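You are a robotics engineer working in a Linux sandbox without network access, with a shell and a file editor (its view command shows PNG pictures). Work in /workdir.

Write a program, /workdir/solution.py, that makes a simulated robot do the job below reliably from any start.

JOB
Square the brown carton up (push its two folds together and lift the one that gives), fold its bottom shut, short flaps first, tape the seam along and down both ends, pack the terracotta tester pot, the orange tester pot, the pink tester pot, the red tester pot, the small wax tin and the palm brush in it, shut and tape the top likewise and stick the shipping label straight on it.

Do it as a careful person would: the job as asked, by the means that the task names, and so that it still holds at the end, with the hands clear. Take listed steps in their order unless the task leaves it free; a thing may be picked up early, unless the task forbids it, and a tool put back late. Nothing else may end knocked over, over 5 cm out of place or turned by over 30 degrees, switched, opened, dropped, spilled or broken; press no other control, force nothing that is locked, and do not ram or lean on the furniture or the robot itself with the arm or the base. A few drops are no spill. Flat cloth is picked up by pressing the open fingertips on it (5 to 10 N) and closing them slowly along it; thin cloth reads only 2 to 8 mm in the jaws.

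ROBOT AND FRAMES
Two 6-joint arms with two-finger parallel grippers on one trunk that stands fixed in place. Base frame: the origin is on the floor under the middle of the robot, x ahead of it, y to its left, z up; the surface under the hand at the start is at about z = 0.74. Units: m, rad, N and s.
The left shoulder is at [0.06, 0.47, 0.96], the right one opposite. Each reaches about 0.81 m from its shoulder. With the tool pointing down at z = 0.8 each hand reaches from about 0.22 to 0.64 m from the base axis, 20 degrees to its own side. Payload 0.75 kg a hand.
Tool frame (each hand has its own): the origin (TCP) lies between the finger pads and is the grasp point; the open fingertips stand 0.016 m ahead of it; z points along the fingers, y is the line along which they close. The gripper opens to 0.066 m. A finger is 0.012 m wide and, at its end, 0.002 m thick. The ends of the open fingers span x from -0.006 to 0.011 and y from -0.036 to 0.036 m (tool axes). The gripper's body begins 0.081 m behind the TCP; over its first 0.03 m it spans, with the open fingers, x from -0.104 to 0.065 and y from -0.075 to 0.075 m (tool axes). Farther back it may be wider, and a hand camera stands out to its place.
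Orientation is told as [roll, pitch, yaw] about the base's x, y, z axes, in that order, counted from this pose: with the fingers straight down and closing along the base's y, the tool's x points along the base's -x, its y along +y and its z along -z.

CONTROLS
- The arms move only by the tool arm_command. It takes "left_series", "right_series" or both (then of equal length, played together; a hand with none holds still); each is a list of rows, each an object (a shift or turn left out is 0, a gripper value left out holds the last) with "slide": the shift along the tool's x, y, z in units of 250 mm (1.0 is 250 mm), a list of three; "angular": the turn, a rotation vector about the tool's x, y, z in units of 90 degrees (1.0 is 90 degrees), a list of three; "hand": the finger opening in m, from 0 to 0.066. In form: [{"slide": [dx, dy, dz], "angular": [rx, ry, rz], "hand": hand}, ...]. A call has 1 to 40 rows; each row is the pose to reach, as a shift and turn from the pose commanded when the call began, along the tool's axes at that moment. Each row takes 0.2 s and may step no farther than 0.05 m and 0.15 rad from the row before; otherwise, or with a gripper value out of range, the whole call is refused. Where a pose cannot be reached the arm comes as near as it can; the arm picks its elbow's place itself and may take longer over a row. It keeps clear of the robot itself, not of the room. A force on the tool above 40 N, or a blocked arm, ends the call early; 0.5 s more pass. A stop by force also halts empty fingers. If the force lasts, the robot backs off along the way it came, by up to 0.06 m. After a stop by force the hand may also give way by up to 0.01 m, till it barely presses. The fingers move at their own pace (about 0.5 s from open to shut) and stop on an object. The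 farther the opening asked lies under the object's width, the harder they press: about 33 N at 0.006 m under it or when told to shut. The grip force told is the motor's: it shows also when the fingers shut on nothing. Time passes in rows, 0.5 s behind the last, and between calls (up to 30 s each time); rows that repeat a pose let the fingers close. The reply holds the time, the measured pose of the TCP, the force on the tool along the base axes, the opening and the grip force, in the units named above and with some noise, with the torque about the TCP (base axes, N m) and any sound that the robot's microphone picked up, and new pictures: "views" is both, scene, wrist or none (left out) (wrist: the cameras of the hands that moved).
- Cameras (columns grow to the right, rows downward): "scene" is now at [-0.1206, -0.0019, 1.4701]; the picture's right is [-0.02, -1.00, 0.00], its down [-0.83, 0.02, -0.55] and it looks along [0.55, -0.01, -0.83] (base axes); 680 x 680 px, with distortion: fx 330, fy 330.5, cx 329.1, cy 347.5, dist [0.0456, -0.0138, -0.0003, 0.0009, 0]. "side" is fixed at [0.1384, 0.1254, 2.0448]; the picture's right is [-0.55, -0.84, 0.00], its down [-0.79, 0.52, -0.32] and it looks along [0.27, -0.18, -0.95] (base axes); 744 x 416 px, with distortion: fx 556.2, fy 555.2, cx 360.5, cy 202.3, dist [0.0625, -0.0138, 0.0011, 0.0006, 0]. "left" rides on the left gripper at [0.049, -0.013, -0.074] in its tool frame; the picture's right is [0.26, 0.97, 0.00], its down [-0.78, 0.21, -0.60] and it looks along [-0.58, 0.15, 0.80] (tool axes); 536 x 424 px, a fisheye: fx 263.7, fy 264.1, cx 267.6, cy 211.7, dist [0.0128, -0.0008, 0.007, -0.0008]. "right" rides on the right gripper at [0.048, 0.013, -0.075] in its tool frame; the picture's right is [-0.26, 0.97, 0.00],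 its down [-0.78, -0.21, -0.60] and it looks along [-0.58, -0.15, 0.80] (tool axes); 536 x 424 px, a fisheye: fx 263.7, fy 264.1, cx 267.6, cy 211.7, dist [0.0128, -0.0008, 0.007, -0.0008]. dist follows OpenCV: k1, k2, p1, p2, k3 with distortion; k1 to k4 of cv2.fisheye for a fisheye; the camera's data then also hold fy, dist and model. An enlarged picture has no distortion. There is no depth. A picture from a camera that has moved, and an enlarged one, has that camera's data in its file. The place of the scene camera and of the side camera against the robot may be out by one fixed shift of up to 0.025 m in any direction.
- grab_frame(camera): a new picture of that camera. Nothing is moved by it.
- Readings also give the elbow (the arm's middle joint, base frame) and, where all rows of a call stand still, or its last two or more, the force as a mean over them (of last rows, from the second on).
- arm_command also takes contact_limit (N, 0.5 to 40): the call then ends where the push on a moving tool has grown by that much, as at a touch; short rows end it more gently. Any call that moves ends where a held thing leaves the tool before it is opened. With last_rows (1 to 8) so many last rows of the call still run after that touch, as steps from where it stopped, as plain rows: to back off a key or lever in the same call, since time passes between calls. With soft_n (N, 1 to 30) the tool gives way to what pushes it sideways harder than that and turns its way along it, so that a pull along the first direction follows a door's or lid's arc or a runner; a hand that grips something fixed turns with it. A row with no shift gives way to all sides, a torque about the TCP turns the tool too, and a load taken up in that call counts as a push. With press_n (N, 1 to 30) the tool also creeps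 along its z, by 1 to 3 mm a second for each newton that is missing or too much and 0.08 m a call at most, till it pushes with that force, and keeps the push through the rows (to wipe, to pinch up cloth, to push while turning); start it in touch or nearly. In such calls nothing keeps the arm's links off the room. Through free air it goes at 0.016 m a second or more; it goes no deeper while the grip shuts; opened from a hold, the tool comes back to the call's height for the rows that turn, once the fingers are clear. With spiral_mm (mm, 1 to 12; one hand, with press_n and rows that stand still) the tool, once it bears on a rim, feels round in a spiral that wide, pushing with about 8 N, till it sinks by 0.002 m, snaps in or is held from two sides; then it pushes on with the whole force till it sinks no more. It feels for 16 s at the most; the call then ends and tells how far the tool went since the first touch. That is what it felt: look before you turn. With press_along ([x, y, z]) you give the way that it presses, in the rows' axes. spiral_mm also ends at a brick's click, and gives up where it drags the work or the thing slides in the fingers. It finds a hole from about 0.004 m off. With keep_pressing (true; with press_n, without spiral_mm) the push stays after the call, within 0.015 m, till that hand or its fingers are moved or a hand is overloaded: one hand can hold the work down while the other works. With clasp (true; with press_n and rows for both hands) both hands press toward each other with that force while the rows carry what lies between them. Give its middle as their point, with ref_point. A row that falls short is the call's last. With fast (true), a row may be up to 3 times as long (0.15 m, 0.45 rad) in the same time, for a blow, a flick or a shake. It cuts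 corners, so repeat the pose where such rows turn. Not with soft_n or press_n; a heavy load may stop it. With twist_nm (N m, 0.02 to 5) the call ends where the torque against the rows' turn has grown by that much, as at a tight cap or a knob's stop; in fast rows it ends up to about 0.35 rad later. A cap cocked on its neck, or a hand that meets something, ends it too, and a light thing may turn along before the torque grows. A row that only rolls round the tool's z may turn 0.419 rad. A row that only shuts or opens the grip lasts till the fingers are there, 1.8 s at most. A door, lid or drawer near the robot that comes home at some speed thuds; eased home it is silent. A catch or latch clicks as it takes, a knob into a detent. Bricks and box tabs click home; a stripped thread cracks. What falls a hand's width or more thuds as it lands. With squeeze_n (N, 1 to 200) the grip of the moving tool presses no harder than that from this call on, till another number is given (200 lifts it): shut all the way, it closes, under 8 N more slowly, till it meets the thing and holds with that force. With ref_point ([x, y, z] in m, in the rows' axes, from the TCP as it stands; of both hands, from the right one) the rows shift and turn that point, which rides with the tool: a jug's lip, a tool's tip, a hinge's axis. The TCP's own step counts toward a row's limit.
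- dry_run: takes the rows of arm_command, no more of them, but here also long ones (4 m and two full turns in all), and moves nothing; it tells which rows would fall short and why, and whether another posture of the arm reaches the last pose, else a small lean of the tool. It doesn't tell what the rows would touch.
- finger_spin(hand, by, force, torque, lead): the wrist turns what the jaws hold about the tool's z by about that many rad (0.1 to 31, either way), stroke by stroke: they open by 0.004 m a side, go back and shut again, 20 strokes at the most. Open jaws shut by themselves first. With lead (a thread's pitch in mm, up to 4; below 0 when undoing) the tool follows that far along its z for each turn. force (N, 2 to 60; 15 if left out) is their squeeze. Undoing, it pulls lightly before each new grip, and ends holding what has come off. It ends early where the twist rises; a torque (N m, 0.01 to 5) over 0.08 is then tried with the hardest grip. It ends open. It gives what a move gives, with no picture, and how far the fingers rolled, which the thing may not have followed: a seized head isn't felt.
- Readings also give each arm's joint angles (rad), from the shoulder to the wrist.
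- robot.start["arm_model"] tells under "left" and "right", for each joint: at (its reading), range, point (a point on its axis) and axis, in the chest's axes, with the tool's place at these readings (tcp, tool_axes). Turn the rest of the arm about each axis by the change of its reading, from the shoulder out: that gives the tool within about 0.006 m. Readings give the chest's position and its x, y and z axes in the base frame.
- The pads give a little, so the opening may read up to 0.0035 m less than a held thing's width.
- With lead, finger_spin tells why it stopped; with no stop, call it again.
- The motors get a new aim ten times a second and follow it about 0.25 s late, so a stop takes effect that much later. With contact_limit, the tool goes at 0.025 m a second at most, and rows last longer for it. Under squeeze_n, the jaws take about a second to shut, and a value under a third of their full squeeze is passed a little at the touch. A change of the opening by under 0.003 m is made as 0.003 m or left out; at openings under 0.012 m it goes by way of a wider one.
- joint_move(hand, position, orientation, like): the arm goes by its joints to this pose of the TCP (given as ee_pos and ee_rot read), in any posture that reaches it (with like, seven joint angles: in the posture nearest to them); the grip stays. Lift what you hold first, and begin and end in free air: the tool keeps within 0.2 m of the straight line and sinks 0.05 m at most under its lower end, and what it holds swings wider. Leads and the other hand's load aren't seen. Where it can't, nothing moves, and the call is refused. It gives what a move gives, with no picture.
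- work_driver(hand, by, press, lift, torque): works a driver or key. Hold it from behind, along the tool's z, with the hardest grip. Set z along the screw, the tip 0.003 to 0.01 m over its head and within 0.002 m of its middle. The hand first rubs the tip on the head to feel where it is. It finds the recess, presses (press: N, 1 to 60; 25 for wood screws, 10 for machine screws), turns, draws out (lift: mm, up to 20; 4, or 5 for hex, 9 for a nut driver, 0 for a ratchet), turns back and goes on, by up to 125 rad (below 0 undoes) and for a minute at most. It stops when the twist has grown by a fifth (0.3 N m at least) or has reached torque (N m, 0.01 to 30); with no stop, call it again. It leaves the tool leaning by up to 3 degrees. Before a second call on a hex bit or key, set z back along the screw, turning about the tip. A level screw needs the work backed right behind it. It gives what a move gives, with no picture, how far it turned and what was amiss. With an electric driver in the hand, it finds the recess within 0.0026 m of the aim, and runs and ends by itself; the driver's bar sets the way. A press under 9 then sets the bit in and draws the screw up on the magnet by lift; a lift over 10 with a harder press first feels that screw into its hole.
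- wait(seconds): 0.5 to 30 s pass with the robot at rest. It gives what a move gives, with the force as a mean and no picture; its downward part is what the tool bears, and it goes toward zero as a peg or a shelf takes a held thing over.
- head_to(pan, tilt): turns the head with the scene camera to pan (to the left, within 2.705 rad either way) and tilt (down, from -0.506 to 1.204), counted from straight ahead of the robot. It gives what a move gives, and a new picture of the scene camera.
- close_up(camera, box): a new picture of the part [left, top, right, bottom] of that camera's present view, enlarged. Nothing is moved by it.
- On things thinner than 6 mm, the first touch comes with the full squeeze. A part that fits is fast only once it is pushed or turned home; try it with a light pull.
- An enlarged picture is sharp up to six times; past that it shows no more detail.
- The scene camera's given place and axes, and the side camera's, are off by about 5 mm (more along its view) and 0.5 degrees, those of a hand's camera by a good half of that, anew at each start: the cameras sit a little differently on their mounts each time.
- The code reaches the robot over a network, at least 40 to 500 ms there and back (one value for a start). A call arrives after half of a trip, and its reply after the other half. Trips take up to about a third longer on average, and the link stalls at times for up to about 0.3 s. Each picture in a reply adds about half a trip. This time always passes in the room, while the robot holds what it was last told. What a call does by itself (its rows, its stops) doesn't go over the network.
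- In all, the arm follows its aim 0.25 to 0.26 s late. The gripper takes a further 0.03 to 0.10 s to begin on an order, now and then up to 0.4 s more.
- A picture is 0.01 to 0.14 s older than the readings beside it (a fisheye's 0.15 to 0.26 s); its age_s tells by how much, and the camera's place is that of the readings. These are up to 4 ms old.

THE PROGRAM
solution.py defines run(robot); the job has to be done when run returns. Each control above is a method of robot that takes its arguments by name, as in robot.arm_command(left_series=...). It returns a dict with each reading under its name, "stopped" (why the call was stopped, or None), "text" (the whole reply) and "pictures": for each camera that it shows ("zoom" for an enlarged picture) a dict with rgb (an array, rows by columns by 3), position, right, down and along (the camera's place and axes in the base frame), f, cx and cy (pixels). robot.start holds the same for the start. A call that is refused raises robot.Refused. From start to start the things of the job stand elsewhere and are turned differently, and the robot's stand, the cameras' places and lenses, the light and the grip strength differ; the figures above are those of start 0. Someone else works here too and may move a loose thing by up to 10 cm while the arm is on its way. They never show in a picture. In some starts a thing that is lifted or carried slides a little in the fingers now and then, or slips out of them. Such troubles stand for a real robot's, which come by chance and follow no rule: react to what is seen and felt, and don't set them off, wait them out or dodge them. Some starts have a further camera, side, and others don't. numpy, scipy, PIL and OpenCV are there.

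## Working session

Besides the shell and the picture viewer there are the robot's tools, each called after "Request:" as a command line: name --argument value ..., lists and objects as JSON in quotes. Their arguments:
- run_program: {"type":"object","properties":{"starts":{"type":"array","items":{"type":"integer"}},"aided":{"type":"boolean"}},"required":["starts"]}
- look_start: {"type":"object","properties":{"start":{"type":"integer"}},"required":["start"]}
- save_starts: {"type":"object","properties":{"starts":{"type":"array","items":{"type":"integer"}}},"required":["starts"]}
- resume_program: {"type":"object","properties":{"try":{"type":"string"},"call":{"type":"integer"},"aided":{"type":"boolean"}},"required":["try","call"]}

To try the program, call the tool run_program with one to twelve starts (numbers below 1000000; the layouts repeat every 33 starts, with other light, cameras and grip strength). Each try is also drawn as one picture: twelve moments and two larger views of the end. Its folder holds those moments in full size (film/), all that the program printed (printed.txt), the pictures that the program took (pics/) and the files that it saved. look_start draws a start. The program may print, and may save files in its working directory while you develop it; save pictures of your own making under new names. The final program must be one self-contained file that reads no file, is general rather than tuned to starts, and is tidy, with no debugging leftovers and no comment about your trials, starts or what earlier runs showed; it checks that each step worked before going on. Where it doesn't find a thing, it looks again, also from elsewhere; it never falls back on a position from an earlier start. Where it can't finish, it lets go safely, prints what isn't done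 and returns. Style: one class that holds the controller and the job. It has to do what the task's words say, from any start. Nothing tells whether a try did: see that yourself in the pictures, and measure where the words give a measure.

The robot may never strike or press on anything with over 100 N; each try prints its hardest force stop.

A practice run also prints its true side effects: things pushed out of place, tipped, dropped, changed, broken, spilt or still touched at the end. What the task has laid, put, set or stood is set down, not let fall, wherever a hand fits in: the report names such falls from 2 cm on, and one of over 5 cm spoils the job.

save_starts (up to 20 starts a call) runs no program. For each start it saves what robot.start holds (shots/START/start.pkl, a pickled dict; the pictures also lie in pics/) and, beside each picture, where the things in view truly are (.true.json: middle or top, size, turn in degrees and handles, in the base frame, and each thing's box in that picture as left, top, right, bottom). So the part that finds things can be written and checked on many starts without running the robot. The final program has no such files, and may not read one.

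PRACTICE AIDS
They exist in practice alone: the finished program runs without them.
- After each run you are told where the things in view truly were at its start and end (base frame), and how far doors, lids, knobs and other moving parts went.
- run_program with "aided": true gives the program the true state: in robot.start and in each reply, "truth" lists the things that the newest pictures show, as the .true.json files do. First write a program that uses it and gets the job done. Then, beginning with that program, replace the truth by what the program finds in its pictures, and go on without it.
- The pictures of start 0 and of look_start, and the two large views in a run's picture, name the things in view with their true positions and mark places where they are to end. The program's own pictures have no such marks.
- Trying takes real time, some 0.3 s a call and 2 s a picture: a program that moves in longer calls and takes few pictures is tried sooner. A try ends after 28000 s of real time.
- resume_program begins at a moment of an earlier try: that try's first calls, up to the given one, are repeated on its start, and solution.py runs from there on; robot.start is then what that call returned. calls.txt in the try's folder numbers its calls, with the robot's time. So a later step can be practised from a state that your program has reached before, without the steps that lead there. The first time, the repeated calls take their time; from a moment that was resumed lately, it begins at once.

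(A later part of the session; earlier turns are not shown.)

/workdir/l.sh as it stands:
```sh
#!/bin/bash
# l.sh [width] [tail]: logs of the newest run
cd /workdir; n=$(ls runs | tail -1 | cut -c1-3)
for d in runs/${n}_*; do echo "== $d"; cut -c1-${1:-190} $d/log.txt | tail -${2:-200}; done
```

```bash
cd /workdir && cat src/*.py && cat exp/dev.py
```

```text
"""Makes up a flat carton, tapes it, packs it and labels it with two arms."""
import itertools

import cv2
import numpy as np
from scipy.optimize import least_squares
from scipy.spatial.transform import Rotation

X, Y, Z = np.eye(3)
HANDS = ("left", "right")
TOOL_DOWN = np.diag([-1.0, 1.0, -1.0])

# The arm: shoulder places, link lengths, joint ranges and joint stiffness (N m / rad).
SHOULDER = {"left": np.array([0.06, 0.47, 0.96]), "right": np.array([0.06, -0.47, 0.96])}
UPPER_ARM = np.array([0.0595, 0.0, 0.3])
FOREARM, WRIST_TO_TCP = 0.3, 0.1998
JOINT_RANGE = np.array([[-3.054, 3.054], [-1.815, 1.221], [0.2, 3.106],
                        [-3.054, 3.054], [0.12, 2.199], [-3.054, 3.054]])
JOINT_STIFFNESS = np.array([60.0, 265.0, 227.0, 10.4, 37.0, 10.4])
TIP = np.array([0.0045, 0.0, 0.016])
OPEN = 0.066
JOINT_SIGN = {"left": np.array([-1, 1, 1, -1, 1, -1]), "right": np.ones(6)}
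FINGER_END = np.array([[0.0149, 0.043, -0.009], [0.009, 0.035, 0.016], [0.009, 0.0328, 0.016],
                       [-0.0002, 0.0328, 0.016], [-0.0051, 0.033, -0.009]])
HAND_CAMERA = np.array([0.049, 0.0, -0.074])
PARKED = {"left": (np.array([0.3, 0.42, 1.0]), TOOL_DOWN), "right": (np.array([0.28, -0.52, 1.0]), TOOL_DOWN)}
HEAD_PAN, HEAD_TILT = -0.2, 0.9

# The table and the carton.
TABLE = 0.74
LENGTH, WIDTH, HEIGHT, FLAP, CARD, SLOT = 0.22, 0.16, 0.102, 0.08, 0.0034, 0.0074
FLAT_TOP = 0.0122


def vec(*values):
    return np.array(values, float)


def unit(v):
    return np.asarray(v, float) / np.linalg.norm(v)


def turn(axis, degrees):
    return Rotation.from_rotvec(unit(axis) * np.radians(degrees)).as_matrix()


def rotvec(R):
    return Rotation.from_matrix(R).as_rotvec()


def heading(degrees):
    return vec(np.cos(np.radians(degrees)), np.sin(np.radians(degrees)), 0.0)


def bearing(v):
    return np.degrees(np.arctan2(v[1], v[0]))


def wrap(degrees, period=360.0):
    return (degrees + period / 2) % period - period / 2


def frame(z, y):
    """Tool axes with the fingers along z that close as nearly as possible along y."""
    z = unit(z)
    y = unit(np.asarray(y, float) - z * (z @ y))
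    return np.stack([np.cross(y, z), y, z], axis=1)


def slant(toward, degrees):
    """The direction that leans from straight down toward a level direction."""
    return np.sin(np.radians(degrees)) * unit(toward) - np.cos(np.radians(degrees)) * Z


def leaning(toward, tilt, roll=0.0):
    """Tool axes that lean by tilt toward a bearing; unrolled, the hand's camera is on the lower side."""
    return frame(slant(heading(toward), tilt), heading(toward + 90)) @ turn(Z, roll)


def about_y(a):
    return np.array([[np.cos(a), 0, np.sin(a)], [0, 1, 0], [-np.sin(a), 0, np.cos(a)]])


def about_z(a):
    return np.array([[np.cos(a), -np.sin(a), 0], [np.sin(a), np.cos(a), 0], [0, 0, 1]])


def arm_chain(hand, q):
    """Pose of the TCP, and a point on and the direction of each joint's axis."""
    upper = about_z(q[0]) @ about_y(q[1])
    fore = upper @ about_y(q[2])
    rolled = fore @ about_z(q[3])
    R = rolled @ about_y(q[4]) @ about_z(q[5])
    elbow = SHOULDER[hand] + upper @ UPPER_ARM
    wrist = elbow + FOREARM * fore[:, 2]
    points = np.array([SHOULDER[hand], SHOULDER[hand], elbow, wrist, wrist, wrist])
    axes = np.array([Z, upper[:, 1], upper[:, 1], fore[:, 2], rolled[:, 1], R[:, 2]])
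    return wrist + WRIST_TO_TCP * R[:, 2], R, points, axes


def arm_joints(hand, p, R):
    """Joint angles for a pose of the TCP (elbow up, wrist bent down); None beyond the reach."""
    w = p - WRIST_TO_TCP * R[:, 2] - SHOULDER[hand]
    upper, lean = np.linalg.norm(UPPER_ARM), np.arctan2(UPPER_ARM[0], UPPER_ARM[2])
    cosine = (w @ w - upper ** 2 - FOREARM ** 2) / (2 * upper * FOREARM)
    if abs(cosine) > 1:
        return None
    bend = np.arccos(cosine)
    waist = np.arctan2(w[1], w[0])
    rise = np.arctan2(np.hypot(w[0], w[1]), w[2]) - np.arctan2(FOREARM * np.sin(bend), upper + FOREARM * cosine)
    M = (about_z(waist) @ about_y(rise + bend)).T @ R
    return vec(waist, rise - lean, bend + lean, np.arctan2(M[1, 2], M[0, 2]),
               np.arccos(np.clip(M[2, 2], -1, 1)), np.arctan2(M[2, 1], -M[2, 0]))


def joint_margin(hand, p, R):
    """How far (rad) the joints stay from their ends at a pose; negative where it can't be reached."""
    q = arm_joints(hand, p, R)
    if q is None:
        return -1.0
    return min(np.min(q - JOINT_RANGE[:, 0]), np.min(JOINT_RANGE[:, 1] - q), q[2] - 0.45)


def joint_lag(hand, q, way, force, torque):
    """How far the soft joints rest from their command: sag, a load on the tool, and friction against their way."""
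    p, R, points, axes = arm_chain(hand, q)

    def lever(point, pull=-Z):
        return np.einsum("ij,ij->i", np.cross(point - points, pull), axes)

    tool, wrist, elbow = lever(p), lever(points[3]), lever(points[2])
    g1, g2 = tool[1] + (wrist[1] + elbow[1]) / 2, tool[2] + wrist[2] / 2
    sag = vec(0, 22 * g1 + 0.7, 21 * g2, 85 * tool[3], 15 * tool[4] + 0.7, 0) / 1000
    friction = vec(5, 10.7 * abs(g1) + 3.1, 7 * abs(g2) + 4.7, 2.3, 3.3, 4.7) / 1000
    extra = (lever(p + R @ TIP, force) + axes @ torque) / JOINT_STIFFNESS
    return sag + extra - way * friction


# ---------------------------------------------------------------------- pictures
# A view is a picture's dict with two more entries: the camera's true place "p" and axes "R".

def project(view, points):
    c = (np.asarray(points, float) - view["p"]) @ view["R"]
    k, model = view.get("dist"), view.get("model")
    if model == "fisheye":
        r = np.hypot(c[..., 0], c[..., 1]) + 1e-12
        t = np.arctan2(r, c[..., 2])
        x, y = (c[..., i] / r * t * (1 + k[0] * t ** 2 + k[1] * t ** 4 + k[2] * t ** 6 + k[3] * t ** 8) for i in (0, 1))
    else:
        x, y = (c[..., i] / np.maximum(c[..., 2], 1e-4) for i in (0, 1))
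        if model:
            r2 = np.minimum(x * x + y * y, 2.5)
            g = 1 + k[0] * r2 + k[1] * r2 ** 2 + k[4] * r2 ** 3
            x, y = x * g + 2 * k[2] * x * y + k[3] * (r2 + 2 * x * x), y * g + k[2] * (r2 + 2 * y * y) + 2 * k[3] * x * y
    return np.stack([view["cx"] + view["f"] * x, view["cy"] + view.get("fy", view["f"]) * y], axis=-1)


def sample(image, uv):
    """The image's values at pixel places, not-a-number outside it."""
    uv = np.asarray(uv, np.float32)
    flat = uv.reshape(-1, 2)
    flat = np.pad(flat, ((0, -len(flat) % 256), (0, 0))).reshape(-1, 256, 2)
    values = cv2.remap(image, flat, None, cv2.INTER_LINEAR, borderValue=(np.nan,) * 4)
    return values.reshape(-1, *image.shape[2:])[:uv.size // 2].reshape(uv.shape[:-1] + image.shape[2:])


def level_grid(x0, x1, y0, y1, z, step):
    xs, ys = np.meshgrid(np.arange(x0, x1, step), np.arange(y0, y1, step), indexing="ij")
    return np.stack([xs, ys, np.full_like(xs, z)], axis=-1)


def smooth(view):
    if "smooth" not in view:
        view["smooth"] = cv2.GaussianBlur(view["rgb"].astype(np.float32), (0, 0), 0.7)
    return view["smooth"]


def warmth(rgb):
    return (rgb[..., 0] - rgb[..., 2]) / (rgb.sum(axis=-1) + 20)


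def edge_normals(view, points, along, outward):
    """Pixel places of points on edges, and the picture's directions across these edges."""
    uv = project(view, points)
    normals = (project(view, points + 0.001 * along) - uv)[:, ::-1] * [1, -1]
    normals /= np.linalg.norm(normals, axis=1, keepdims=True) + 1e-9
    side = np.einsum("ij,ij->i", project(view, points + 0.001 * outward) - uv, normals)
    return uv, normals * np.where(side < 0, -1, 1)[:, None]


def peaks(strength, steps):
    """For each row: where it is greatest, between the steps, and how great."""
    rows = np.arange(len(strength))
    best = np.clip(strength.argmax(axis=1), 2, strength.shape[1] - 3)
    near = np.clip(strength[rows[:, None], best[:, None] + np.arange(-2, 3)], 0, None) ** 2 + 1e-9
    return (near * steps[best[:, None] + np.arange(-2, 3)]).sum(axis=1) / near.sum(axis=1), strength[rows, best]


def flat_outline():
    """Points round the flat carton: place from its middle, outward direction, lowest and highest level."""
    half, rim, rows = (LENGTH + WIDTH) / 2, HEIGHT / 2 + FLAP, []
    for side in (-1, 1):
        rows += [(d, side * rim, 0, side, np.nan, CARD if d < 0 else FLAT_TOP)
                 for d in np.arange(0.012 - half, half - 0.006, 0.006) if not -0.04 < d < -0.02]
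        rows += [(side * (half - SLOT / 2 * (abs(w) > HEIGHT / 2)), w, side, 0,
                  *((FLAT_TOP - 2 * CARD, FLAT_TOP) if side > 0 else (0, 2 * CARD)))
                 for w in np.arange(-0.12, 0.121, 0.006) if abs(abs(w) - HEIGHT / 2) > 0.007]
    rows = np.array(rows)
    rows[(rows[:, 3] != 0) & (rows[:, 0] > -0.03), 5] = FLAT_TOP
    return rows


def flat_edges(view, place, reach):
    """Matches the flat carton's outline: points in its own axes, the pixels found for them, the edges' normals."""
    rows, axes = flat_outline(), about_z(place[2])
    middle = vec(place[0], place[1], TABLE)
    outward = np.c_[rows[:, 2:4], np.zeros(len(rows))] @ axes.T
    facing = np.einsum("ij,ij->i", view["p"] - middle - rows[:, :2] @ axes[:, :2].T, outward) > 0
    own = np.c_[rows[:, :2], np.where(facing, rows[:, 4], rows[:, 5])]
    sharp = np.isfinite(own[:, 2])
    own[~sharp, 2] = rows[~sharp, 5] if reach > 12 else 0
    uv, normals = edge_normals(view, middle + own @ axes.T, np.cross(Z, outward), outward)
    steps = np.arange(-reach - 2, reach + 2.01, 0.5)
    colours = sample(smooth(view), uv[:, None] + steps[None, :, None] * normals[:, None])
    warm, light = warmth(colours), colours.sum(axis=-1)
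    fall = np.nan_to_num(warm[:, :-4] - warm[:, 4:], nan=-1)
    fall[~(light[:, 4:] > 0.4 * light[:, :-4])] = -1
    across, strength = peaks(fall, steps[2:-2])
    good = (strength > 0.05) & (sharp | (reach > 12))
    return own[good], (uv + across[:, None] * normals)[good], normals[good]


def find_flat(view):
    """The flat carton's middle and the heading (rad) from its low fold to its raised one; None if not in view."""
    step = 0.003
    grid = level_grid(0.1, 0.9, -0.75, 0.45, TABLE + 0.01, step)
    top = np.nan_to_num(sample(smooth(view), project(view, grid)))
    tone = top / table_colour(view)
    brown = ((warmth(tone * 100) > 0.1) & (np.abs(tone[..., 1] / (tone.mean(axis=-1) + 1e-6) - 1) < 0.08)
             & (tone.mean(axis=-1) > 0.6)).astype(np.float32)
    reach = np.arange(-90, 91) * step
    best = (0.0, None)
    for yaw in np.radians(np.arange(-180, 0, 3.0)):
        u, v = (np.abs(reach[:, None] * a[0] + reach[None] * a[1]) for a in about_z(yaw).T[:2])
        beyond = np.maximum(u - (LENGTH + WIDTH) / 2, v - HEIGHT / 2 - FLAP)
        shape = (np.where(beyond < 0, 1, np.where(beyond < 0.02, -1, 0)) / np.sum(beyond < 0)).astype(np.float32)
        score = cv2.filter2D(brown, -1, shape, borderType=cv2.BORDER_CONSTANT)
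        if score.max() > best[0]:
            best = (score.max(), vec(*grid.reshape(-1, 3)[score.argmax(), :2], yaw))
    if best[0] < 0.6:
        return None
    place, axes = best[1], about_z(best[1][2])
    along = np.arange(-0.05, 0.0501, 0.001)
    across = np.r_[-0.12:-0.06:0.005, 0.06:0.12:0.005]
    strips = vec(*place[:2], TABLE + FLAT_TOP) + along[:, None, None] * axes[:, 0] + across[None, :, None] * axes[:, 1]
    light = np.nan_to_num(sample(smooth(view), project(view, strips))).sum(axis=-1).mean(axis=1)
    dip = cv2.blur(light[None], (25, 1))[0] - cv2.blur(light[None], (5, 1))[0]
    if dip[along > 0.02].max() > dip[along < -0.02].max():
        place[2] += np.pi
    return place


def table_colour(view):
    """The bare table's colour: the commonest one on the part of it before the robot."""
    colours = sample(smooth(view), project(view, level_grid(0.25, 0.68, -0.72, 0.2, TABLE, 0.006))).reshape(-1, 3)
    colours = colours[np.isfinite(colours).all(axis=1)]
    light = colours.sum(axis=1)
    colours = colours[light > 0.5 * np.median(light)]
    warm = warmth(colours)
    return np.median(colours[warm < np.percentile(warm, 35)], axis=0)


def misplacement(hand, q, offsets):
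    """The turn and shift that take what rides on a hand from where it is read to where it is."""
    (p, R), (true_p, true_R) = arm_chain(hand, q)[:2], arm_chain(hand, q + offsets)[:2]
    return true_R @ R.T, true_p - true_R @ R.T @ p


def set_place(view, offsets, mounts):
    """Gives a view its camera's true place, from the joints' offsets and the cameras' seats on their mounts."""
    camera = view["camera"]
    u, _, v = np.linalg.svd(np.array([view["right"], view["down"], view["along"]]).T)
    p, R = np.array(view["position"]) + u @ v @ mounts[camera][:3], u @ v
    if camera in HANDS:
        twist, shift = misplacement(camera, view["q"], offsets[camera])
        p, R = twist @ p + shift, twist @ R
    view["p"], view["R"] = p, R @ Rotation.from_rotvec(mounts[camera][3:]).as_matrix()
    return view


def finger_edges(view, offsets, reach):
    """Matches the ends of the open fingers in their hand's picture: tool points, pixels found, normals."""
    own, along, outward = [], [], []
    for side in (-1, 1):
        corners = FINGER_END * [1, side, 1]
        for a, b, count in ((corners[0], corners[1], 8), (corners[2], corners[3], 4), (corners[3], corners[4], 8)):
            own += [a + t * (b - a) for t in np.linspace(0.15, 0.85, count)]
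            along += [unit(b - a)] * count
            outward += [unit((a + b) / 2 - corners.mean(axis=0))] * count
    p, R = arm_chain(view["camera"], view["q"] + offsets[view["camera"]])[:2]
    uv, normals = edge_normals(view, p + np.array(own) @ R.T, np.array(along) @ R.T, np.array(outward) @ R.T)
    steps = np.arange(-reach - 2, reach + 2.01, 0.5)
    light = sample(smooth(view), uv[:, None] + steps[None, :, None] * normals[:, None]).sum(axis=-1)
    across, strength = peaks(np.nan_to_num(light[:, 4:] - light[:, :-4]) * (light[:, :-4] < 200), steps[2:-2])
    good = strength > 70
    return np.array(own)[good], (uv + across[:, None] * normals)[good], normals[good]


def calibrate(views, place):
    """Fits the flat carton's place, the joints' offsets and the cameras' seats to the carton and the fingers."""
    seat, joints = [0.002, 0.002, 0.003] + [0.005] * 3, [0.04, 0.01, 0.012, 0.07, 0.05, 0.06]
    spread = np.array([0.03, 0.03, 0.05] + joints * 2 + seat * 2 + [0.02] * 3 + [0.009] * 3)
    on_hands = [view for view in views if view["camera"] in HANDS]

    def unpack(x):
        at, offsets = place + x[:3], dict(zip(HANDS, x[3:15].reshape(2, 6)))
        mounts = dict(zip(HANDS + ("scene",), x[15:].reshape(3, 6)))
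        for view in views:
            set_place(view, offsets, mounts)
        return at, offsets, mounts

    def misses(x):
        at, offsets, _ = unpack(x)
        frames = [(vec(at[0], at[1], TABLE), about_z(at[2]))] * len(views)
        frames += [arm_chain(view["camera"], view["q"] + offsets[view["camera"]])[:2] for view in on_hands]
        return [np.einsum("ij,ij->i", project(view, p + own @ R.T) - found, normals)
                for view, (p, R), (own, found, normals) in zip(views + on_hands, frames, matches)]
< truncated lines 328-330 >
...tenate(misses(x)) / tolerance
        return np.r_[np.sign(miss) * tolerance * np.sqrt(np.log1p(miss ** 2)), 3 * x / spread]

    x = np.zeros(len(spread))
    for reach in (50, 35, 18, 8, 4):
        at, offsets, _ = unpack(x)
        matches = [flat_edges(view, at, reach) for view in views]
        matches += [finger_edges(view, offsets, min(reach, 14)) for view in on_hands]
        tolerance = reach / (2 if reach > 20 else 4)
        x = least_squares(cost, x, x_scale=spread, max_nfev=12).x
    return (*unpack(x), [int(np.sum(np.abs(miss) < 1.5)) for miss in misses(x)[:len(views)]])

class CartonJob:
    """The controller of the two arms and the steps of the job."""

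    def __init__(self, robot):
        self.robot = robot
        self.now = robot.start
        self.offsets = {hand: np.zeros(6) for hand in HANDS}
        self.mounts = {camera: np.zeros(6) for camera in HANDS + ("scene",)}
        self.aim = {hand: self.pose(hand) for hand in HANDS}
        self.sent = dict(self.aim)
        self.way = {hand: np.zeros(6) for hand in HANDS}
        self.push = {hand: np.zeros(3) for hand in HANDS}

    # ------------------------------------------------------------------ moving

    def call(self, name, **arguments):
        reply = getattr(self.robot, name)(**arguments)
        if "left_ee_pos" in reply:
            self.now = reply
        return reply

    def take_hold(self):
        """Commands each hand to where it is, so that the commanded pose is known."""
        for hand in HANDS:
            self.aim[hand], self.sent[hand] = self.pose(hand), self.read_pose(hand)
            self.call("joint_move", hand=hand, position=list(self.now[hand + "_ee_pos"]),
                      orientation=list(self.now[hand + "_ee_rot"]))

    def joints(self, hand):
        return np.delete(self.now[hand + "_joint angles"], 2) * JOINT_SIGN[hand]

    def read_pose(self, hand):
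        angles = self.now[hand + "_ee_rot"]
        return vec(*self.now[hand + "_ee_pos"]), Rotation.from_euler("xyz", angles).as_matrix() @ TOOL_DOWN

    def pose(self, hand):
        """Where the TCP truly is."""
        (p, R), (twist, shift) = self.read_pose(hand), misplacement(hand, self.joints(hand), self.offsets[hand])
        return twist @ p + shift, twist @ R

    def opening(self, hand):
        return self.now[hand + "_opening"]

    def held_back(self, hand, point=TIP):
        """How far a point of the tool rests from where it was sent."""
        (p, R), (aim_p, aim_R) = self.pose(hand), self.aim[hand]
        return p + R @ point - aim_p - aim_R @ point

    def rows_for(self, paths, speed, spin):
        """Cuts the hands' waypoints (place, axes, opening, push; None keeps) into rows that are played together."""
        rows = {hand: [] for hand in paths}
        at = {hand: (*self.aim[hand], None, self.push[hand]) for hand in paths}
        for points in zip(*paths.values()):
            legs, count = {}, 1
            for hand, point in zip(paths, points):
                p, R, opening, push = (*point, None, None)[:4]
                p = at[hand][0] if p is None else np.asarray(p, float)
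                R = at[hand][1] if R is None else R
                push = at[hand][3] if push is None else push + np.zeros(3)
                legs[hand] = (p - at[hand][0], rotvec(at[hand][1].T @ R), opening, push - at[hand][3])
                count = max(count, np.linalg.norm(legs[hand][0]) / min(0.2 * speed, 0.034),
                            np.linalg.norm(legs[hand][1]) / min(0.2 * spin, 0.105), np.linalg.norm(legs[hand][3]) / 2)
            count = int(np.ceil(count - 1e-6))
            for hand, (shift, twist, opening, more) in legs.items():
                p, R, _, push = at[hand]
                rows[hand] += [(p + t * shift, R @ Rotation.from_rotvec(t * twist).as_matrix(), opening, push + t * more)
                               for t in np.linspace(0, 1, count + 1)[1:]]
                at[hand] = rows[hand][-1]
        return rows

    def led_rows(self, hand, rows):
        """The poses to command so that the lagging joints arrive at the rows."""
        q, way, led = arm_joints(hand, *self.aim[hand]), self.way[hand], []
        for p, R, _, push in rows:
            nxt = arm_joints(hand, p, R)
            if joint_margin(hand, p, R) < 0.01 or np.abs(nxt - q)[[3, 5]].max() > 1.5:
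                raise RuntimeError(f"the {hand} hand can't reach {np.round(p, 3)} (joints {nxt})")
            way, q = np.clip(way + (nxt - q) / 0.002, -1, 1), nxt
            ask = q - self.offsets[hand] - joint_lag(hand, q, way, -push, np.zeros(3))
            led.append((*arm_chain(hand, ask)[:2], way))
        return led

    def play(self, rows, **options):
        """Sends the rows; False where the robot stopped short."""
        led = {hand: self.led_rows(hand, rows[hand]) for hand in rows}
        total, first = len(next(iter(rows.values()))), 0
        while first < total:
            last = min(total, first + 40)
            for hand in rows:
                turned = [np.linalg.norm(rotvec(self.sent[hand][1].T @ R)) for _, R, _ in led[hand][first:last]]
                last = min([last] + [first + k for k, angle in enumerate(turned) if angle > 2.8])
            series = {}
            for hand in rows:
                p0, R0 = self.sent[hand]
                series[hand + "_series"] = [
                    {"slide": (R0.T @ (p - p0) / 0.25).tolist(), "angular": (rotvec(R0.T @ R) / (np.pi / 2)).tolist(),
                     **({} if row[2] is None else {"hand": float(row[2])})}
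                    for (p, R, _), row in zip(led[hand][first:last], rows[hand][first:last])]
            reply = self.call("arm_command", **series, **options)
            if reply["stopped"] or "out of reach" in reply["text"]:
                for hand in rows:
                    self.aim[hand], self.sent[hand] = self.pose(hand), self.read_pose(hand)
                    self.way[hand], self.push[hand] = np.zeros(6), np.zeros(3)
                return False
            for hand in rows:
                self.aim[hand], self.push[hand] = rows[hand][last - 1][:2], rows[hand][last - 1][3]
                self.sent[hand], self.way[hand] = led[hand][last - 1][:2], led[hand][last - 1][2]
            first = last
        return True

    def follow(self, paths, speed=0.15, spin=0.5, rest=0, **options):
        rows = self.rows_for(paths, speed, spin)
        return self.play({hand: series + series[-1:] * rest for hand, series in rows.items()}, **options)

    def move(self, hand, p=None, R=None, opening=None, push=None, **options):
        return self.follow({hand: [(p, R, opening, push)]}, **options)

    def shift(self, hand, by, **options):
        return self.move(hand, self.aim[hand][0] + by, **options)

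    def grip(self, hand, opening, **options):
        return self.move(hand, opening=opening, rest=2, **options)

    def swing(self, goals, opening=None):
        """Takes hands through free air to poses, evenly in their joints."""
        ends = {hand: (arm_joints(hand, *self.aim[hand]), arm_joints(hand, *goal)) for hand, goal in goals.items()}
        if any(b is None for _, b in ends.values()):
            raise RuntimeError("a pose is out of reach")
        count = max(1, int(np.ceil(max(np.abs(b - a).max() for a, b in ends.values()) / 0.08)))
        paths = {}
        for hand, (a, b) in ends.items():
            paths[hand] = []
            for t in np.linspace(0, 1, count + 1)[1:]:
                p, R = arm_chain(hand, a + t * (b - a))[:2]
                p[2] = max(p[2], self.aim[hand][0][2] + t * (goals[hand][0][2] - self.aim[hand][0][2]))
                paths[hand].append((p if joint_margin(hand, p, R) > 0.01 else arm_chain(hand, a + t * (b - a))[0], R, opening))
        return self.follow(paths, speed=0.2, spin=0.6)

    # ------------------------------------------------------------------ looking

    def view_of(self, camera, picture):
        view = dict(picture, camera=camera, q=self.joints(camera) if camera in HANDS else None)
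        return set_place(view, self.offsets, self.mounts)

    def look(self, camera):
        return self.view_of(camera, self.call("grab_frame", camera=camera)["pictures"][camera])

    def look_close(self, point, size):
        """An enlarged scene picture, about size wide at the point."""
        lens = set_place(self.lens, self.offsets, self.mounts)
        middle, half = project(lens, point), lens["f"] * size / 2 / ((point - lens["p"]) @ lens["R"][:, 2])
        box = np.clip(np.r_[middle - half, middle + half], 0, lens["rgb"].shape[0]).astype(int)
        return self.view_of("scene", self.call("close_up", camera="scene", box=box.tolist())["pictures"]["zoom"])

    def turn_head(self, pan, tilt):
        self.lens = self.view_of("scene", self.call("head_to", pan=pan, tilt=tilt)["pictures"]["scene"])
        return self.lens

    def park(self, *hands):
        self.swing({hand: PARKED[hand] for hand in hands or HANDS}, OPEN)

    def survey_poses(self, hand, middle, count):
        """Poses, as unlike each other as can be, from which the hand's camera sees the flat carton."""
        found = []
        for toward, tilt, roll in itertools.product(range(0, 360, 20), (5, 20, 35, 50), range(0, 360, 20)):
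            sight = slant(heading(toward), tilt)
            R = frame(sight, heading(roll)) @ turn(Y, 22)
            p = middle - 0.36 * sight - R @ HAND_CAMERA
            wrist = p - WRIST_TO_TCP * R[:, 2]
            if p[2] > 0.88 and 0.25 < p[0] < 0.56 and 0.18 < wrist[0] < 0.56 and joint_margin(hand, p, R) > 0.25:
                q = arm_joints(hand, p, R)
                if abs(q[3]) < 1.3 and abs(q[5]) < 2.2 and abs(wrist[1] + SHOULDER[hand][1]) > 0.3:
                    found.append((q * [2, 2, 2, 1, 1.5, 0.7], (p, R)))
        spots = np.array([spot for spot, _ in found])
        chosen = [int(np.linalg.norm(spots - spots.mean(axis=0), axis=1).argmin())]
        while len(chosen) < count:
            chosen.append(int(np.linalg.norm(spots[:, None] - spots[chosen], axis=2).min(axis=1).argmax()))
        return [found[k][1] for k in sorted(chosen, key=lambda k: spots[k][5])]

    def survey(self):
        """Finds the flat carton and calibrates the arms and the cameras on it."""
        self.park()
        for pan, tilt in ((HEAD_PAN, HEAD_TILT), (0.2, 1.0), (-0.6, 0.9)):
            place = find_flat(self.turn_head(pan, tilt))
            if place is not None:
                break
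        else:
            raise RuntimeError("the flat carton is not to be seen")
        if pan != HEAD_PAN:
            self.turn_head(HEAD_PAN, HEAD_TILT)
        middle = vec(place[0], place[1], TABLE)
        views = [self.look_close(middle, 0.5)]
        for hand in HANDS:
            for goal in self.survey_poses(hand, middle, 6):
                self.swing({hand: goal})
                views.append(self.look(hand))
            self.park(hand)
        self.flat, offsets, self.mounts, counts = calibrate(views, place)
        for hand in HANDS:
            q = arm_joints(hand, *self.aim[hand]) + offsets[hand] - self.offsets[hand]
            self.aim[hand], self.offsets[hand] = arm_chain(hand, q)[:2], offsets[hand]
        return views, counts

import json, pickle, time
DRY=False
np.set_printoptions(precision=3,suppress=True,linewidth=170)
def log(*a):
    with open('log.txt','a') as f: f.write(' '.join(str(x) for x in a)+'\n')
class Dev(CartonJob):
    SKIP=('robot','now','T')
    quiet=False
    def __init__(s,robot):
        s.n=0; s.T={}
        super().__init__(robot)
        if RESUME: s.__dict__.update(pickle.loads(RESUME)); s.quiet=False
    def dump(s):
        d={k:v for k,v in s.__dict__.items() if k not in s.SKIP}
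        def strip(v):
            if isinstance(v,dict): return {k:(strip(x) if k!='rgb' else np.zeros(x.shape[:2]+(0,),np.uint8)) for k,x in v.items() if k!='smooth'}
            return v
        with open('state.pk','ab') as f: pickle.dump((s.n,pickle.dumps(strip(d))),f)
    def call(s,name,**a):
        s.dump()
        r=super().call(name,**a); s.n+=1
        if r.get('truth') is not None and r.get('pictures'): s.T={t['name'].replace('brown carton ',''):t for t in r['truth']}
        return r
    def play(s,rows,**o):
        ok=super().play(rows,**o); L=s.now
        if ok:
            with open('joints.pk','ab') as f:
                for h in HANDS: pickle.dump((h,h in rows,arm_joints(h,*s.sent[h]),s.joints(h),s.way[h],L[h+'_force'],L[h+'_moment'],s.push[h]),f)
        if not s.quiet or not ok:
          for h in rows:
            p,R=s.pose(h)
            log(f"#{s.n} t={L['time_s']:.0f} {h[0]} tip={p+R@TIP} d={np.round(s.held_back(h)*1000).astype(int)} dR={np.round(np.degrees(rotvec(R@s.aim[h][1].T))).astype(int)} F={np.round(L[h+'_force']).astype(int)} o={L[h+'_opening']*1000:.1f} g={L[h+'_grasp_force']:.0f}")
        extra=[l[:110] for l in L['text'].split('\n') if not l.startswith(('time_s','left_','right_','chest','head pan','left joints','right joints','stops so'))]
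        if extra: log('   ',extra)
        return ok
    def zoom(s,P,size):
        v=s.look_close(np.array(P,float),size); s.truth(); return v
    def truth(s):
        T=getattr(s,'T',{})
        log(f'  @{s.n}',' | '.join(f"{n} {t.get('centre',t.get('top'))} y{t.get('yaw')} t{t.get('tilt')}" for n,t in T.items() if n in('brown carton','red tape gun')),'|',
            ' '.join(f"{n[0].upper()}{n.split()[1][0]}={t['now']:.0f}" for n,t in sorted(T.items()) if 'now' in t and n.split()[0] in('left','right','front','back')))
def tip(P,R,o=None,side=0,push=None): return (np.array(P,float)-R@(TIP+Y*side*(o or 0)/2),R,o,push)
def run(robot):
    b=Dev(robot)
    try: script(b)
    except Exception:
        import traceback; log('\n'.join(l for l in traceback.format_exc().split('\n') if 'solution.py' in l or l[:1].isalpha())[-600:])
    b.dump()
def aimed(hand,P,z,y):
    "the roll (of the two) with the better joint margin"
    Rs=[frame(z,y),frame(z,-np.asarray(y,float))]
    return max(Rs,key=lambda R:joint_margin(hand,np.array(P,float)-R@TIP,R))
def camdown(h,t): return leaning(h,t)
def camup(h,t): return camdown(h,t)@turn(Z,180)
def flatframe(b):
    e=about_z(b.flat[2])[:,0]; n=np.cross(e,Z); L=vec(*b.flat[:2],0.74)-0.19*e
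    return L,e,n,(lambda d,w,z:L+d*e+w*n+z*Z)
def trueflat(b):
    if DRY: return
    if 'brown carton' in b.T: t=b.T['brown carton']; c=vec(*t['centre'][:2],.74)
    else: t=b.T['inside']; c=vec(*t['top'][:2],.74)+0.045*heading(t['yaw']+90)
    yaw=t['yaw']
    ax=[v['axis'] for k,v in b.T.items() if k.endswith('wall')]
    if ax: yaw=yaw+wrap(bearing(ax[0])+90-yaw,180)
    b.flat=vec(*(c+.08*heading(yaw))[:2],np.radians(yaw))
def angle(b):
    for k,s in (('left wall',1),('right wall',1),('back wall',-1)):
        if k in b.T: return b.T[k]['now'] if s>0 else 180-b.T[k]['now']
def tz(b,h): return b.pose(h)[0]+b.pose(h)[1]@TIP
```

Request:
resume_program --try "029_start22" --call 40 --aided true

```text
start 22: the program ran to its end; ended at 190 s after 22 calls; force stops 0; side effects: kit orange on the floor; kit pink on the floor; picture: runs/033_start22/film.png
truly, at the start (base frame, m): brown carton middle [0.48, -0.005, 0.742], turned -90.0 degrees; terracotta tester pot middle [0.656, 0.117, 0.766], turned 44.0 degrees; brown carton inside top [0.435, -0.005, 0.823], turned -90.0 degrees; orange tester pot middle [0.316, 0.181, 0.766], turned 121.0 degrees; pink tester pot middle [0.449, 0.139, 0.766], turned -119.0 degrees; red tester pot middle [0.467, 0.268, 0.766], turned -69.0 degrees; small wax tin middle [0.548, 0.328, 0.754], turned -126.0 degrees; palm brush middle [0.35, 0.31, 0.771], turned 65.0 degrees; shipping label middle [0.64, 0.225, 0.815], turned -90.0 degrees; brown carton left bottom flap middle [0.393, 0.025, 0.748], turned to 0.0 degrees (shut 90.0, open 0.0); brown carton front bottom flap middle [0.389, -0.005, 0.742], turned to 0.0 degrees (shut 90.0, open 0.0); brown carton left wall middle [0.48, 0.025, 0.748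], turned to 2.0 degrees (shut 90.0, open 0.0); brown carton back bottom flap middle [0.389, -0.165, 0.751], turned to 0.0 degrees (shut 90.0, open 0.0); brown carton back wall middle [0.48, -0.165, 0.751], turned to 178.0 degrees (shut 90.0, open 0.0); brown carton left top flap middle [0.567, 0.025, 0.748], turned to 0.0 degrees (shut 90.0, open 0.0); brown carton front top flap middle [0.571, -0.005, 0.742], turned to 0.0 degrees (shut 90.0, open 0.0)
truly, at the end (base frame, m): brown carton middle [0.332, 0.212, 0.742], turned -77.0 degrees; terracotta tester pot middle [0.656, 0.117, 0.766], turned 44.0 degrees; brown carton inside top [0.289, 0.202, 0.823], turned -77.0 degrees; orange tester pot middle [-0.369, 0.324, 0.022], turned 89.0 degrees; pink tester pot middle [0.4, 0.405, 0.022], turned -171.0 degrees; red tester pot middle [0.473, 0.283, 0.766], turned -84.0 degrees; small wax tin middle [0.548, 0.328, 0.754], turned -126.0 degrees; palm brush middle [0.341, 0.349, 0.771], turned 69.0 degrees; shipping label middle [0.64, 0.225, 0.815], turned -90.0 degrees; brown carton left wall middle [0.324, 0.25, 0.78], turned to 25.2 degrees (shut 90.0, open 0.0); brown carton left top flap middle [0.409, 0.269, 0.779], turned to 0.4 degrees (shut 90.0, open 0.0); brown carton left bottom flap middle [0.239, 0.23, 0.78], turned to 0.0 degrees (shut 90.0, open 0.0); brown carton right wall middle [0.373, 0.034, 0.776], turned to 25.2 degrees (shut 90.0, open 0.0); red tape gun middle [0.515, -0.416, 0.769], turned 10.0 degrees; brown carton right top flap middle [0.458, 0.053, 0.776], turned to -0.0 degrees (shut 90.0, open 0.0); brown carton back wall middle [0.365, 0.071, 0.814], turned to 154.8 degrees (shut 90.0, open 0.0)
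truly, parts that move: brown carton left bottom flap turns from 90 (shut) to 0 (open) degrees: 0 at the start, 0 to 0 on the way, 0 at the end; brown carton front bottom flap turns from 90 (shut) to 0 (open) degrees: 0 at the start, 0 to 0 on the way, -0 at the end; brown carton left wall turns from 90 (shut) to 0 (open) degrees: 2 at the start, 2 to 78.3 on the way, 25.2 at the end; brown carton back bottom flap turns from 90 (shut) to 0 (open) degrees: 0 at the start, 0 to 0 on the way, 0 at the end; brown carton back wall turns from 90 (shut) to 0 (open) degrees: 178 at the start, 101.7 to 178 on the way, 154.8 at the end; brown carton left top flap turns from 90 (shut) to 0 (open) degrees: 0 at the start, 0 to 0.4 on the way, 0.4 at the end; brown carton front top flap turns from 90 (shut) to 0 (open) degrees: 0 at the start, 0 to 0.1 on the way, 0 at the end; brown carton back top flap turns from 90 (shut) to 0 (open) degrees: 0 at the start, 0 to 0 on the way, 0 at the end
```

```bash
cd /workdir && ./l.sh && python3 tools/m.py last -k zoom -c 3 -s 420
```

```text
== runs/033_start22
#41 t=124 r tip=[ 0.471 -0.308  0.845] d=[ 0  1 -1] dR=[0 0 0] F=[-1 -1  0] o=30.0 g=0
#42 t=126 l tip=[0.365 0.065 0.743] d=[2 0 0] dR=[0 0 0] F=[-5  5  4] o=40.0 g=0
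#42 t=126 r tip=[ 0.466 -0.303  0.749] d=[-3  2 -1] dR=[0 1 0] F=[-4 -2  5] o=29.8 g=0
#43 t=128 l tip=[0.364 0.065 0.74 ] d=[ 1  0 -1] dR=[0 0 0] F=[-2  2  5] o=39.9 g=0
#43 t=128 r tip=[ 0.467 -0.302  0.747] d=[-2  3  0] dR=[0 0 1] F=[-3  0 11] o=29.3 g=0
-0.00029161333008209667 0.0009200398516879815
#44 t=129 l tip=[0.367 0.061 0.74 ] d=[2 2 0] dR=[0 0 0] F=[-4  8  4] o=40.0 g=0
#44 t=129 r tip=[ 0.466 -0.298  0.754] d=[-1  0 -2] dR=[0 0 0] F=[10  1 -5] o=30.0 g=0
#45 t=131 l tip=[0.367 0.061 0.74 ] d=[0 9 0] dR=[1 1 0] F=[-12  18  12] o=40.0 g=0
#45 t=131 r tip=[ 0.472 -0.293  0.754] d=[ 17 -36  -3] dR=[-1  0 -3] F=[ 10 -11  -3] o=31.6 g=5
[ 0.475 -0.306  0.748]
#46 t=134 r tip=[ 0.468 -0.288  0.815] d=[ 10 -22  -1] dR=[-1  0 -2] F=[ 3 -6 -4] o=30.9 g=3
-0.0005566428293474757
#47 t=138 l tip=[0.368 0.061 0.741] d=[3 4 1] dR=[0 0 0] F=[ 3 -1 -2] o=40.0 g=0
#47 t=138 r tip=[ 0.438 -0.176  0.906] d=[ 8 -7  7] dR=[ 0 -1 -1] F=[-7 -8  9] o=29.8 g=0
  @48 brown carton [0.398, -0.05, 0.744] y-73.0 t1 | Bt=0 Bw=102 Lb=0 Lt=0 Lw=78 Rt=-0 Rw=78
#49 t=140 r tip=[ 0.441 -0.183  0.903] d=[ 11 -16   4] dR=[-2 -2  0] F=[ -6 -11  19] o=29.8 g=0
  @50 brown carton [0.398, -0.05, 0.744] y-73.0 t1 | Bt=0 Bw=105 Lb=0 Lt=0 Lw=75 Rt=-0 Rw=75
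#51 t=142 l tip=[0.324 0.198 0.88 ] d=[ 0 -2  0] dR=[0 0 0] F=[ 0  0 -3] o=40.0 g=0
  @52 brown carton [0.382, 0.009, 0.748] y-74.0 t3 | Bb=0 Bt=0 Bw=131 Lb=0 Lt=0 Lw=49 Rb=-0
#53 t=146 l tip=[0.294 0.42  0.984] d=[-1  0  0] dR=[0 0 0] F=[ 5 -2  1] o=66.0 g=0
#54 t=148 r tip=[ 0.417 -0.127  0.89 ] d=[ 1 -8 -9] dR=[-2  0  1] F=[-7 -6 -1] o=30.1 g=1
  @55 brown carton [0.37, 0.06, 0.749] y-76.0 t4 | Bb=0 Bt=0 Bw=131 Fb=0 Ft=0 Rb=-0 Rw=49
#56 t=151 r tip=[ 0.394 -0.049  0.86 ] d=[-1 -2 -3] dR=[0 0 0] F=[ -7 -10   0] o=30.1 g=0
  @57 brown carton [0.345, 0.155, 0.742] y-77.0 t0 | Bb=0 Bt=0 Bw=136 Fb=0 Ft=0 Rb=-0 Rw=44
#58 t=153 r tip=[ 0.387 -0.019  0.824] d=[ 1 -3 -3] dR=[0 0 0] F=[ -7 -11   1] o=30.1 g=0
    ['heard: thud, thud']
  @59 brown carton [0.333, 0.21, 0.742] y-77.0 t0 | Bb=0 Bt=0 Bw=151 Fb=-0 Ft=0 Lw=29 Rb=-0
#61 t=190 r tip=[ 0.434 -0.186  0.95 ] d=[-1 -1  0] dR=[0 0 0] F=[-1  0 -4] o=30.0 g=0
  @62 brown carton [0.332, 0.212, 0.742] y-77.0 t0 | red tape gun [0.515, -0.416, 0.769] y10.0 t0 | Bw=155 Lb=0 Lt=0 Lw=25 Rb=-0 Rt=-0
runs/033_start22 7
```

View /workdir/tmp/m.png

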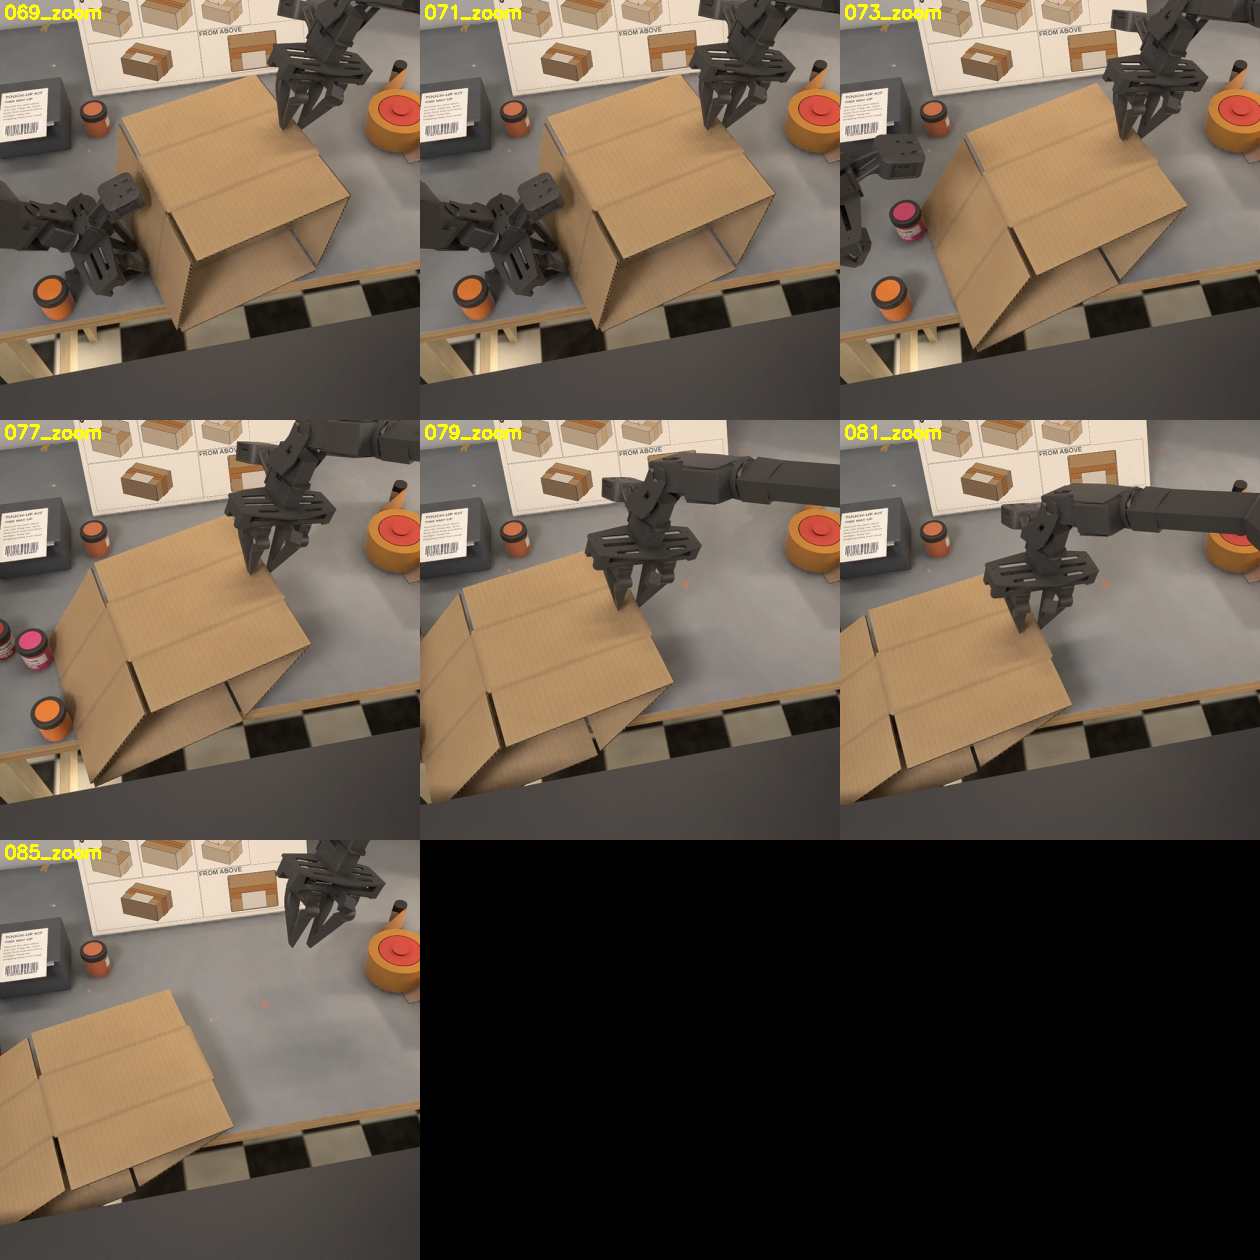

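```bash
cd /workdir
cat tools/lay.py; python3 tools/lay.py; ls tmp
```

```text
import json,numpy as np,glob,cv2
def load(s):
    T={}
    for f in sorted(glob.glob(f'shots/{s}/pics/*.true.json')):
        for t in json.load(open(f))['things']: T[t['name'].replace('brown carton ','')]=t
    return T
def hd(a): return np.array([np.cos(np.radians(a)),np.sin(np.radians(a))])
def carton(T):
    t=T['inside']; yaw=t['yaw']; 
    fw=T.get('brown carton')
    c=np.array(t['top'][:2])+0.045*hd(yaw+90)
    return c+0.08*hd(yaw),yaw
if __name__=='__main__':
    ims=[]
    for s in range(23):
        T=load(s); im=np.full((230,400,3),255,np.uint8)
        P=lambda p:(int((0.45-p[1])*320),int((0.85-p[0])*320))
        def rect(c,yaw,a,b,col):
            u,v=hd(yaw),hd(yaw+90); cv2.polylines(im,[np.array([P(c+u*a*i+v*b*j) for i,j in((1,1),(1,-1),(-1,-1),(-1,1))])],True,col,1,cv2.LINE_AA)
        cv2.line(im,P((0.23,0.45)),P((0.23,-0.8)),(180,180,180)); cv2.line(im,P((0.15,0)),P((0.85,0)),(210,210,210))
        c,yaw=carton(T); rect(c,yaw,0.19,0.13,(0,90,160)); rect(c,yaw,0.19,0.05,(0,90,160)); cv2.circle(im,P(c-0.19*hd(yaw)),3,(0,0,0),-1)
        for n,t in T.items():
            if 'pot' in n or n in('palm brush','small wax tin'): cv2.circle(im,P(t['centre']),int(t['size'][0]*160),(200,0,0),1,cv2.LINE_AA)
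            if n=='label feeder': rect(np.array(t['centre'][:2]),t['yaw'],0.06,0.06,(0,120,0))
            if n=='shipping label': rect(np.array(t['centre'][:2]),t['yaw'],0.038,0.057,(0,200,0))
            if n=='red tape gun':
                u,v=hd(t['yaw']),hd(t['yaw']+90); r=np.array(t['centre'][:2])+0.0355*u+0.01*v
                cv2.circle(im,P(r),17,(0,0,220),1); cv2.line(im,P(r-0.062*u-0.021*v),P(r-0.187*u-0.021*v),(0,0,220),4); cv2.circle(im,P(r+0.104*u-0.06*v),4,(0,0,220),-1)
        cv2.putText(im,f'{s} yaw {yaw:.0f}',(4,16),0,0.5,(0,0,0),1); cv2.rectangle(im,(0,0),(399,229),(0,0,0)); ims.append(im)
    ims.append(ims[0]*0+255)
    cv2.imwrite('tmp/m.png',np.vstack([np.hstack(ims[i:i+4]) for i in range(0,24,4)]))
    T=load(11)
    for n,t in T.items():
        if 'flap' in n or 'wall' in n or n=='brown carton': print(n,{k:v for k,v in t.items() if k not in('name','box')})
brown carton {'centre': [0.43, -0.155, 0.742], 'size': [0.22, 0.101, 0.004], 'yaw': -90.0, 'tilt': 0, 'foot_top_z': [0.74, 0.743]}
left wall {'centre': [0.43, -0.125, 0.748], 'moves': 'turns', 'axis': [-1.0, 0.0, 0.0], 'pivot': [0.43, -0.205, 0.749], 'now': 2.0, 'shut_open': [90.0, 0.0]}
left bottom flap {'centre': [0.343, -0.125, 0.748], 'handles': [[0.31, -0.151, 0.749]], 'moves': 'turns', 'axis': [0.0, -1.0, 0.03], 'pivot': [0.383, -0.125, 0.748], 'now': 0.0, 'shut_open': [90.0, 0.0]}
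front bottom flap {'centre': [0.339, -0.155, 0.742], 'handles': [[0.306, -0.119, 0.742]], 'moves': 'turns', 'axis': [0.0, 1.0, 0.0], 'pivot': [0.379, -0.155, 0.742], 'now': 0.0, 'shut_open': [90.0, 0.0]}
back wall {'centre': [0.43, -0.315, 0.751], 'moves': 'turns', 'axis': [-1.0, 0.0, 0.0], 'pivot': [0.43, -0.425, 0.749], 'now': 178.0, 'shut_open': [90.0, 0.0]}
back bottom flap {'centre': [0.339, -0.315, 0.751], 'handles': [[0.306, -0.351, 0.751]], 'moves': 'turns', 'axis': [0.0, -1.0, 0.0], 'pivot': [0.379, -0.315, 0.751], 'now': 0.0, 'shut_open': [90.0, 0.0]}
left top flap {'centre': [0.517, -0.125, 0.748], 'handles': [[0.55, -0.125, 0.748]], 'moves': 'turns', 'axis': [0.0, 1.0, -0.03], 'pivot': [0.477, -0.125, 0.748], 'now': 0.0, 'shut_open': [90.0, 0.0]}
front top flap {'centre': [0.521, -0.155, 0.742], 'handles': [[0.554, -0.155, 0.742]], 'moves': 'turns', 'axis': [0.0, -1.0, 0.0], 'pivot': [0.481, -0.155, 0.742], 'now': 0.0, 'shut_open': [90.0, 0.0]}
a.png
b.png
dry
m.png
m0.png
m1.png
pnp17.pk
pnp22.pk
t.py
```

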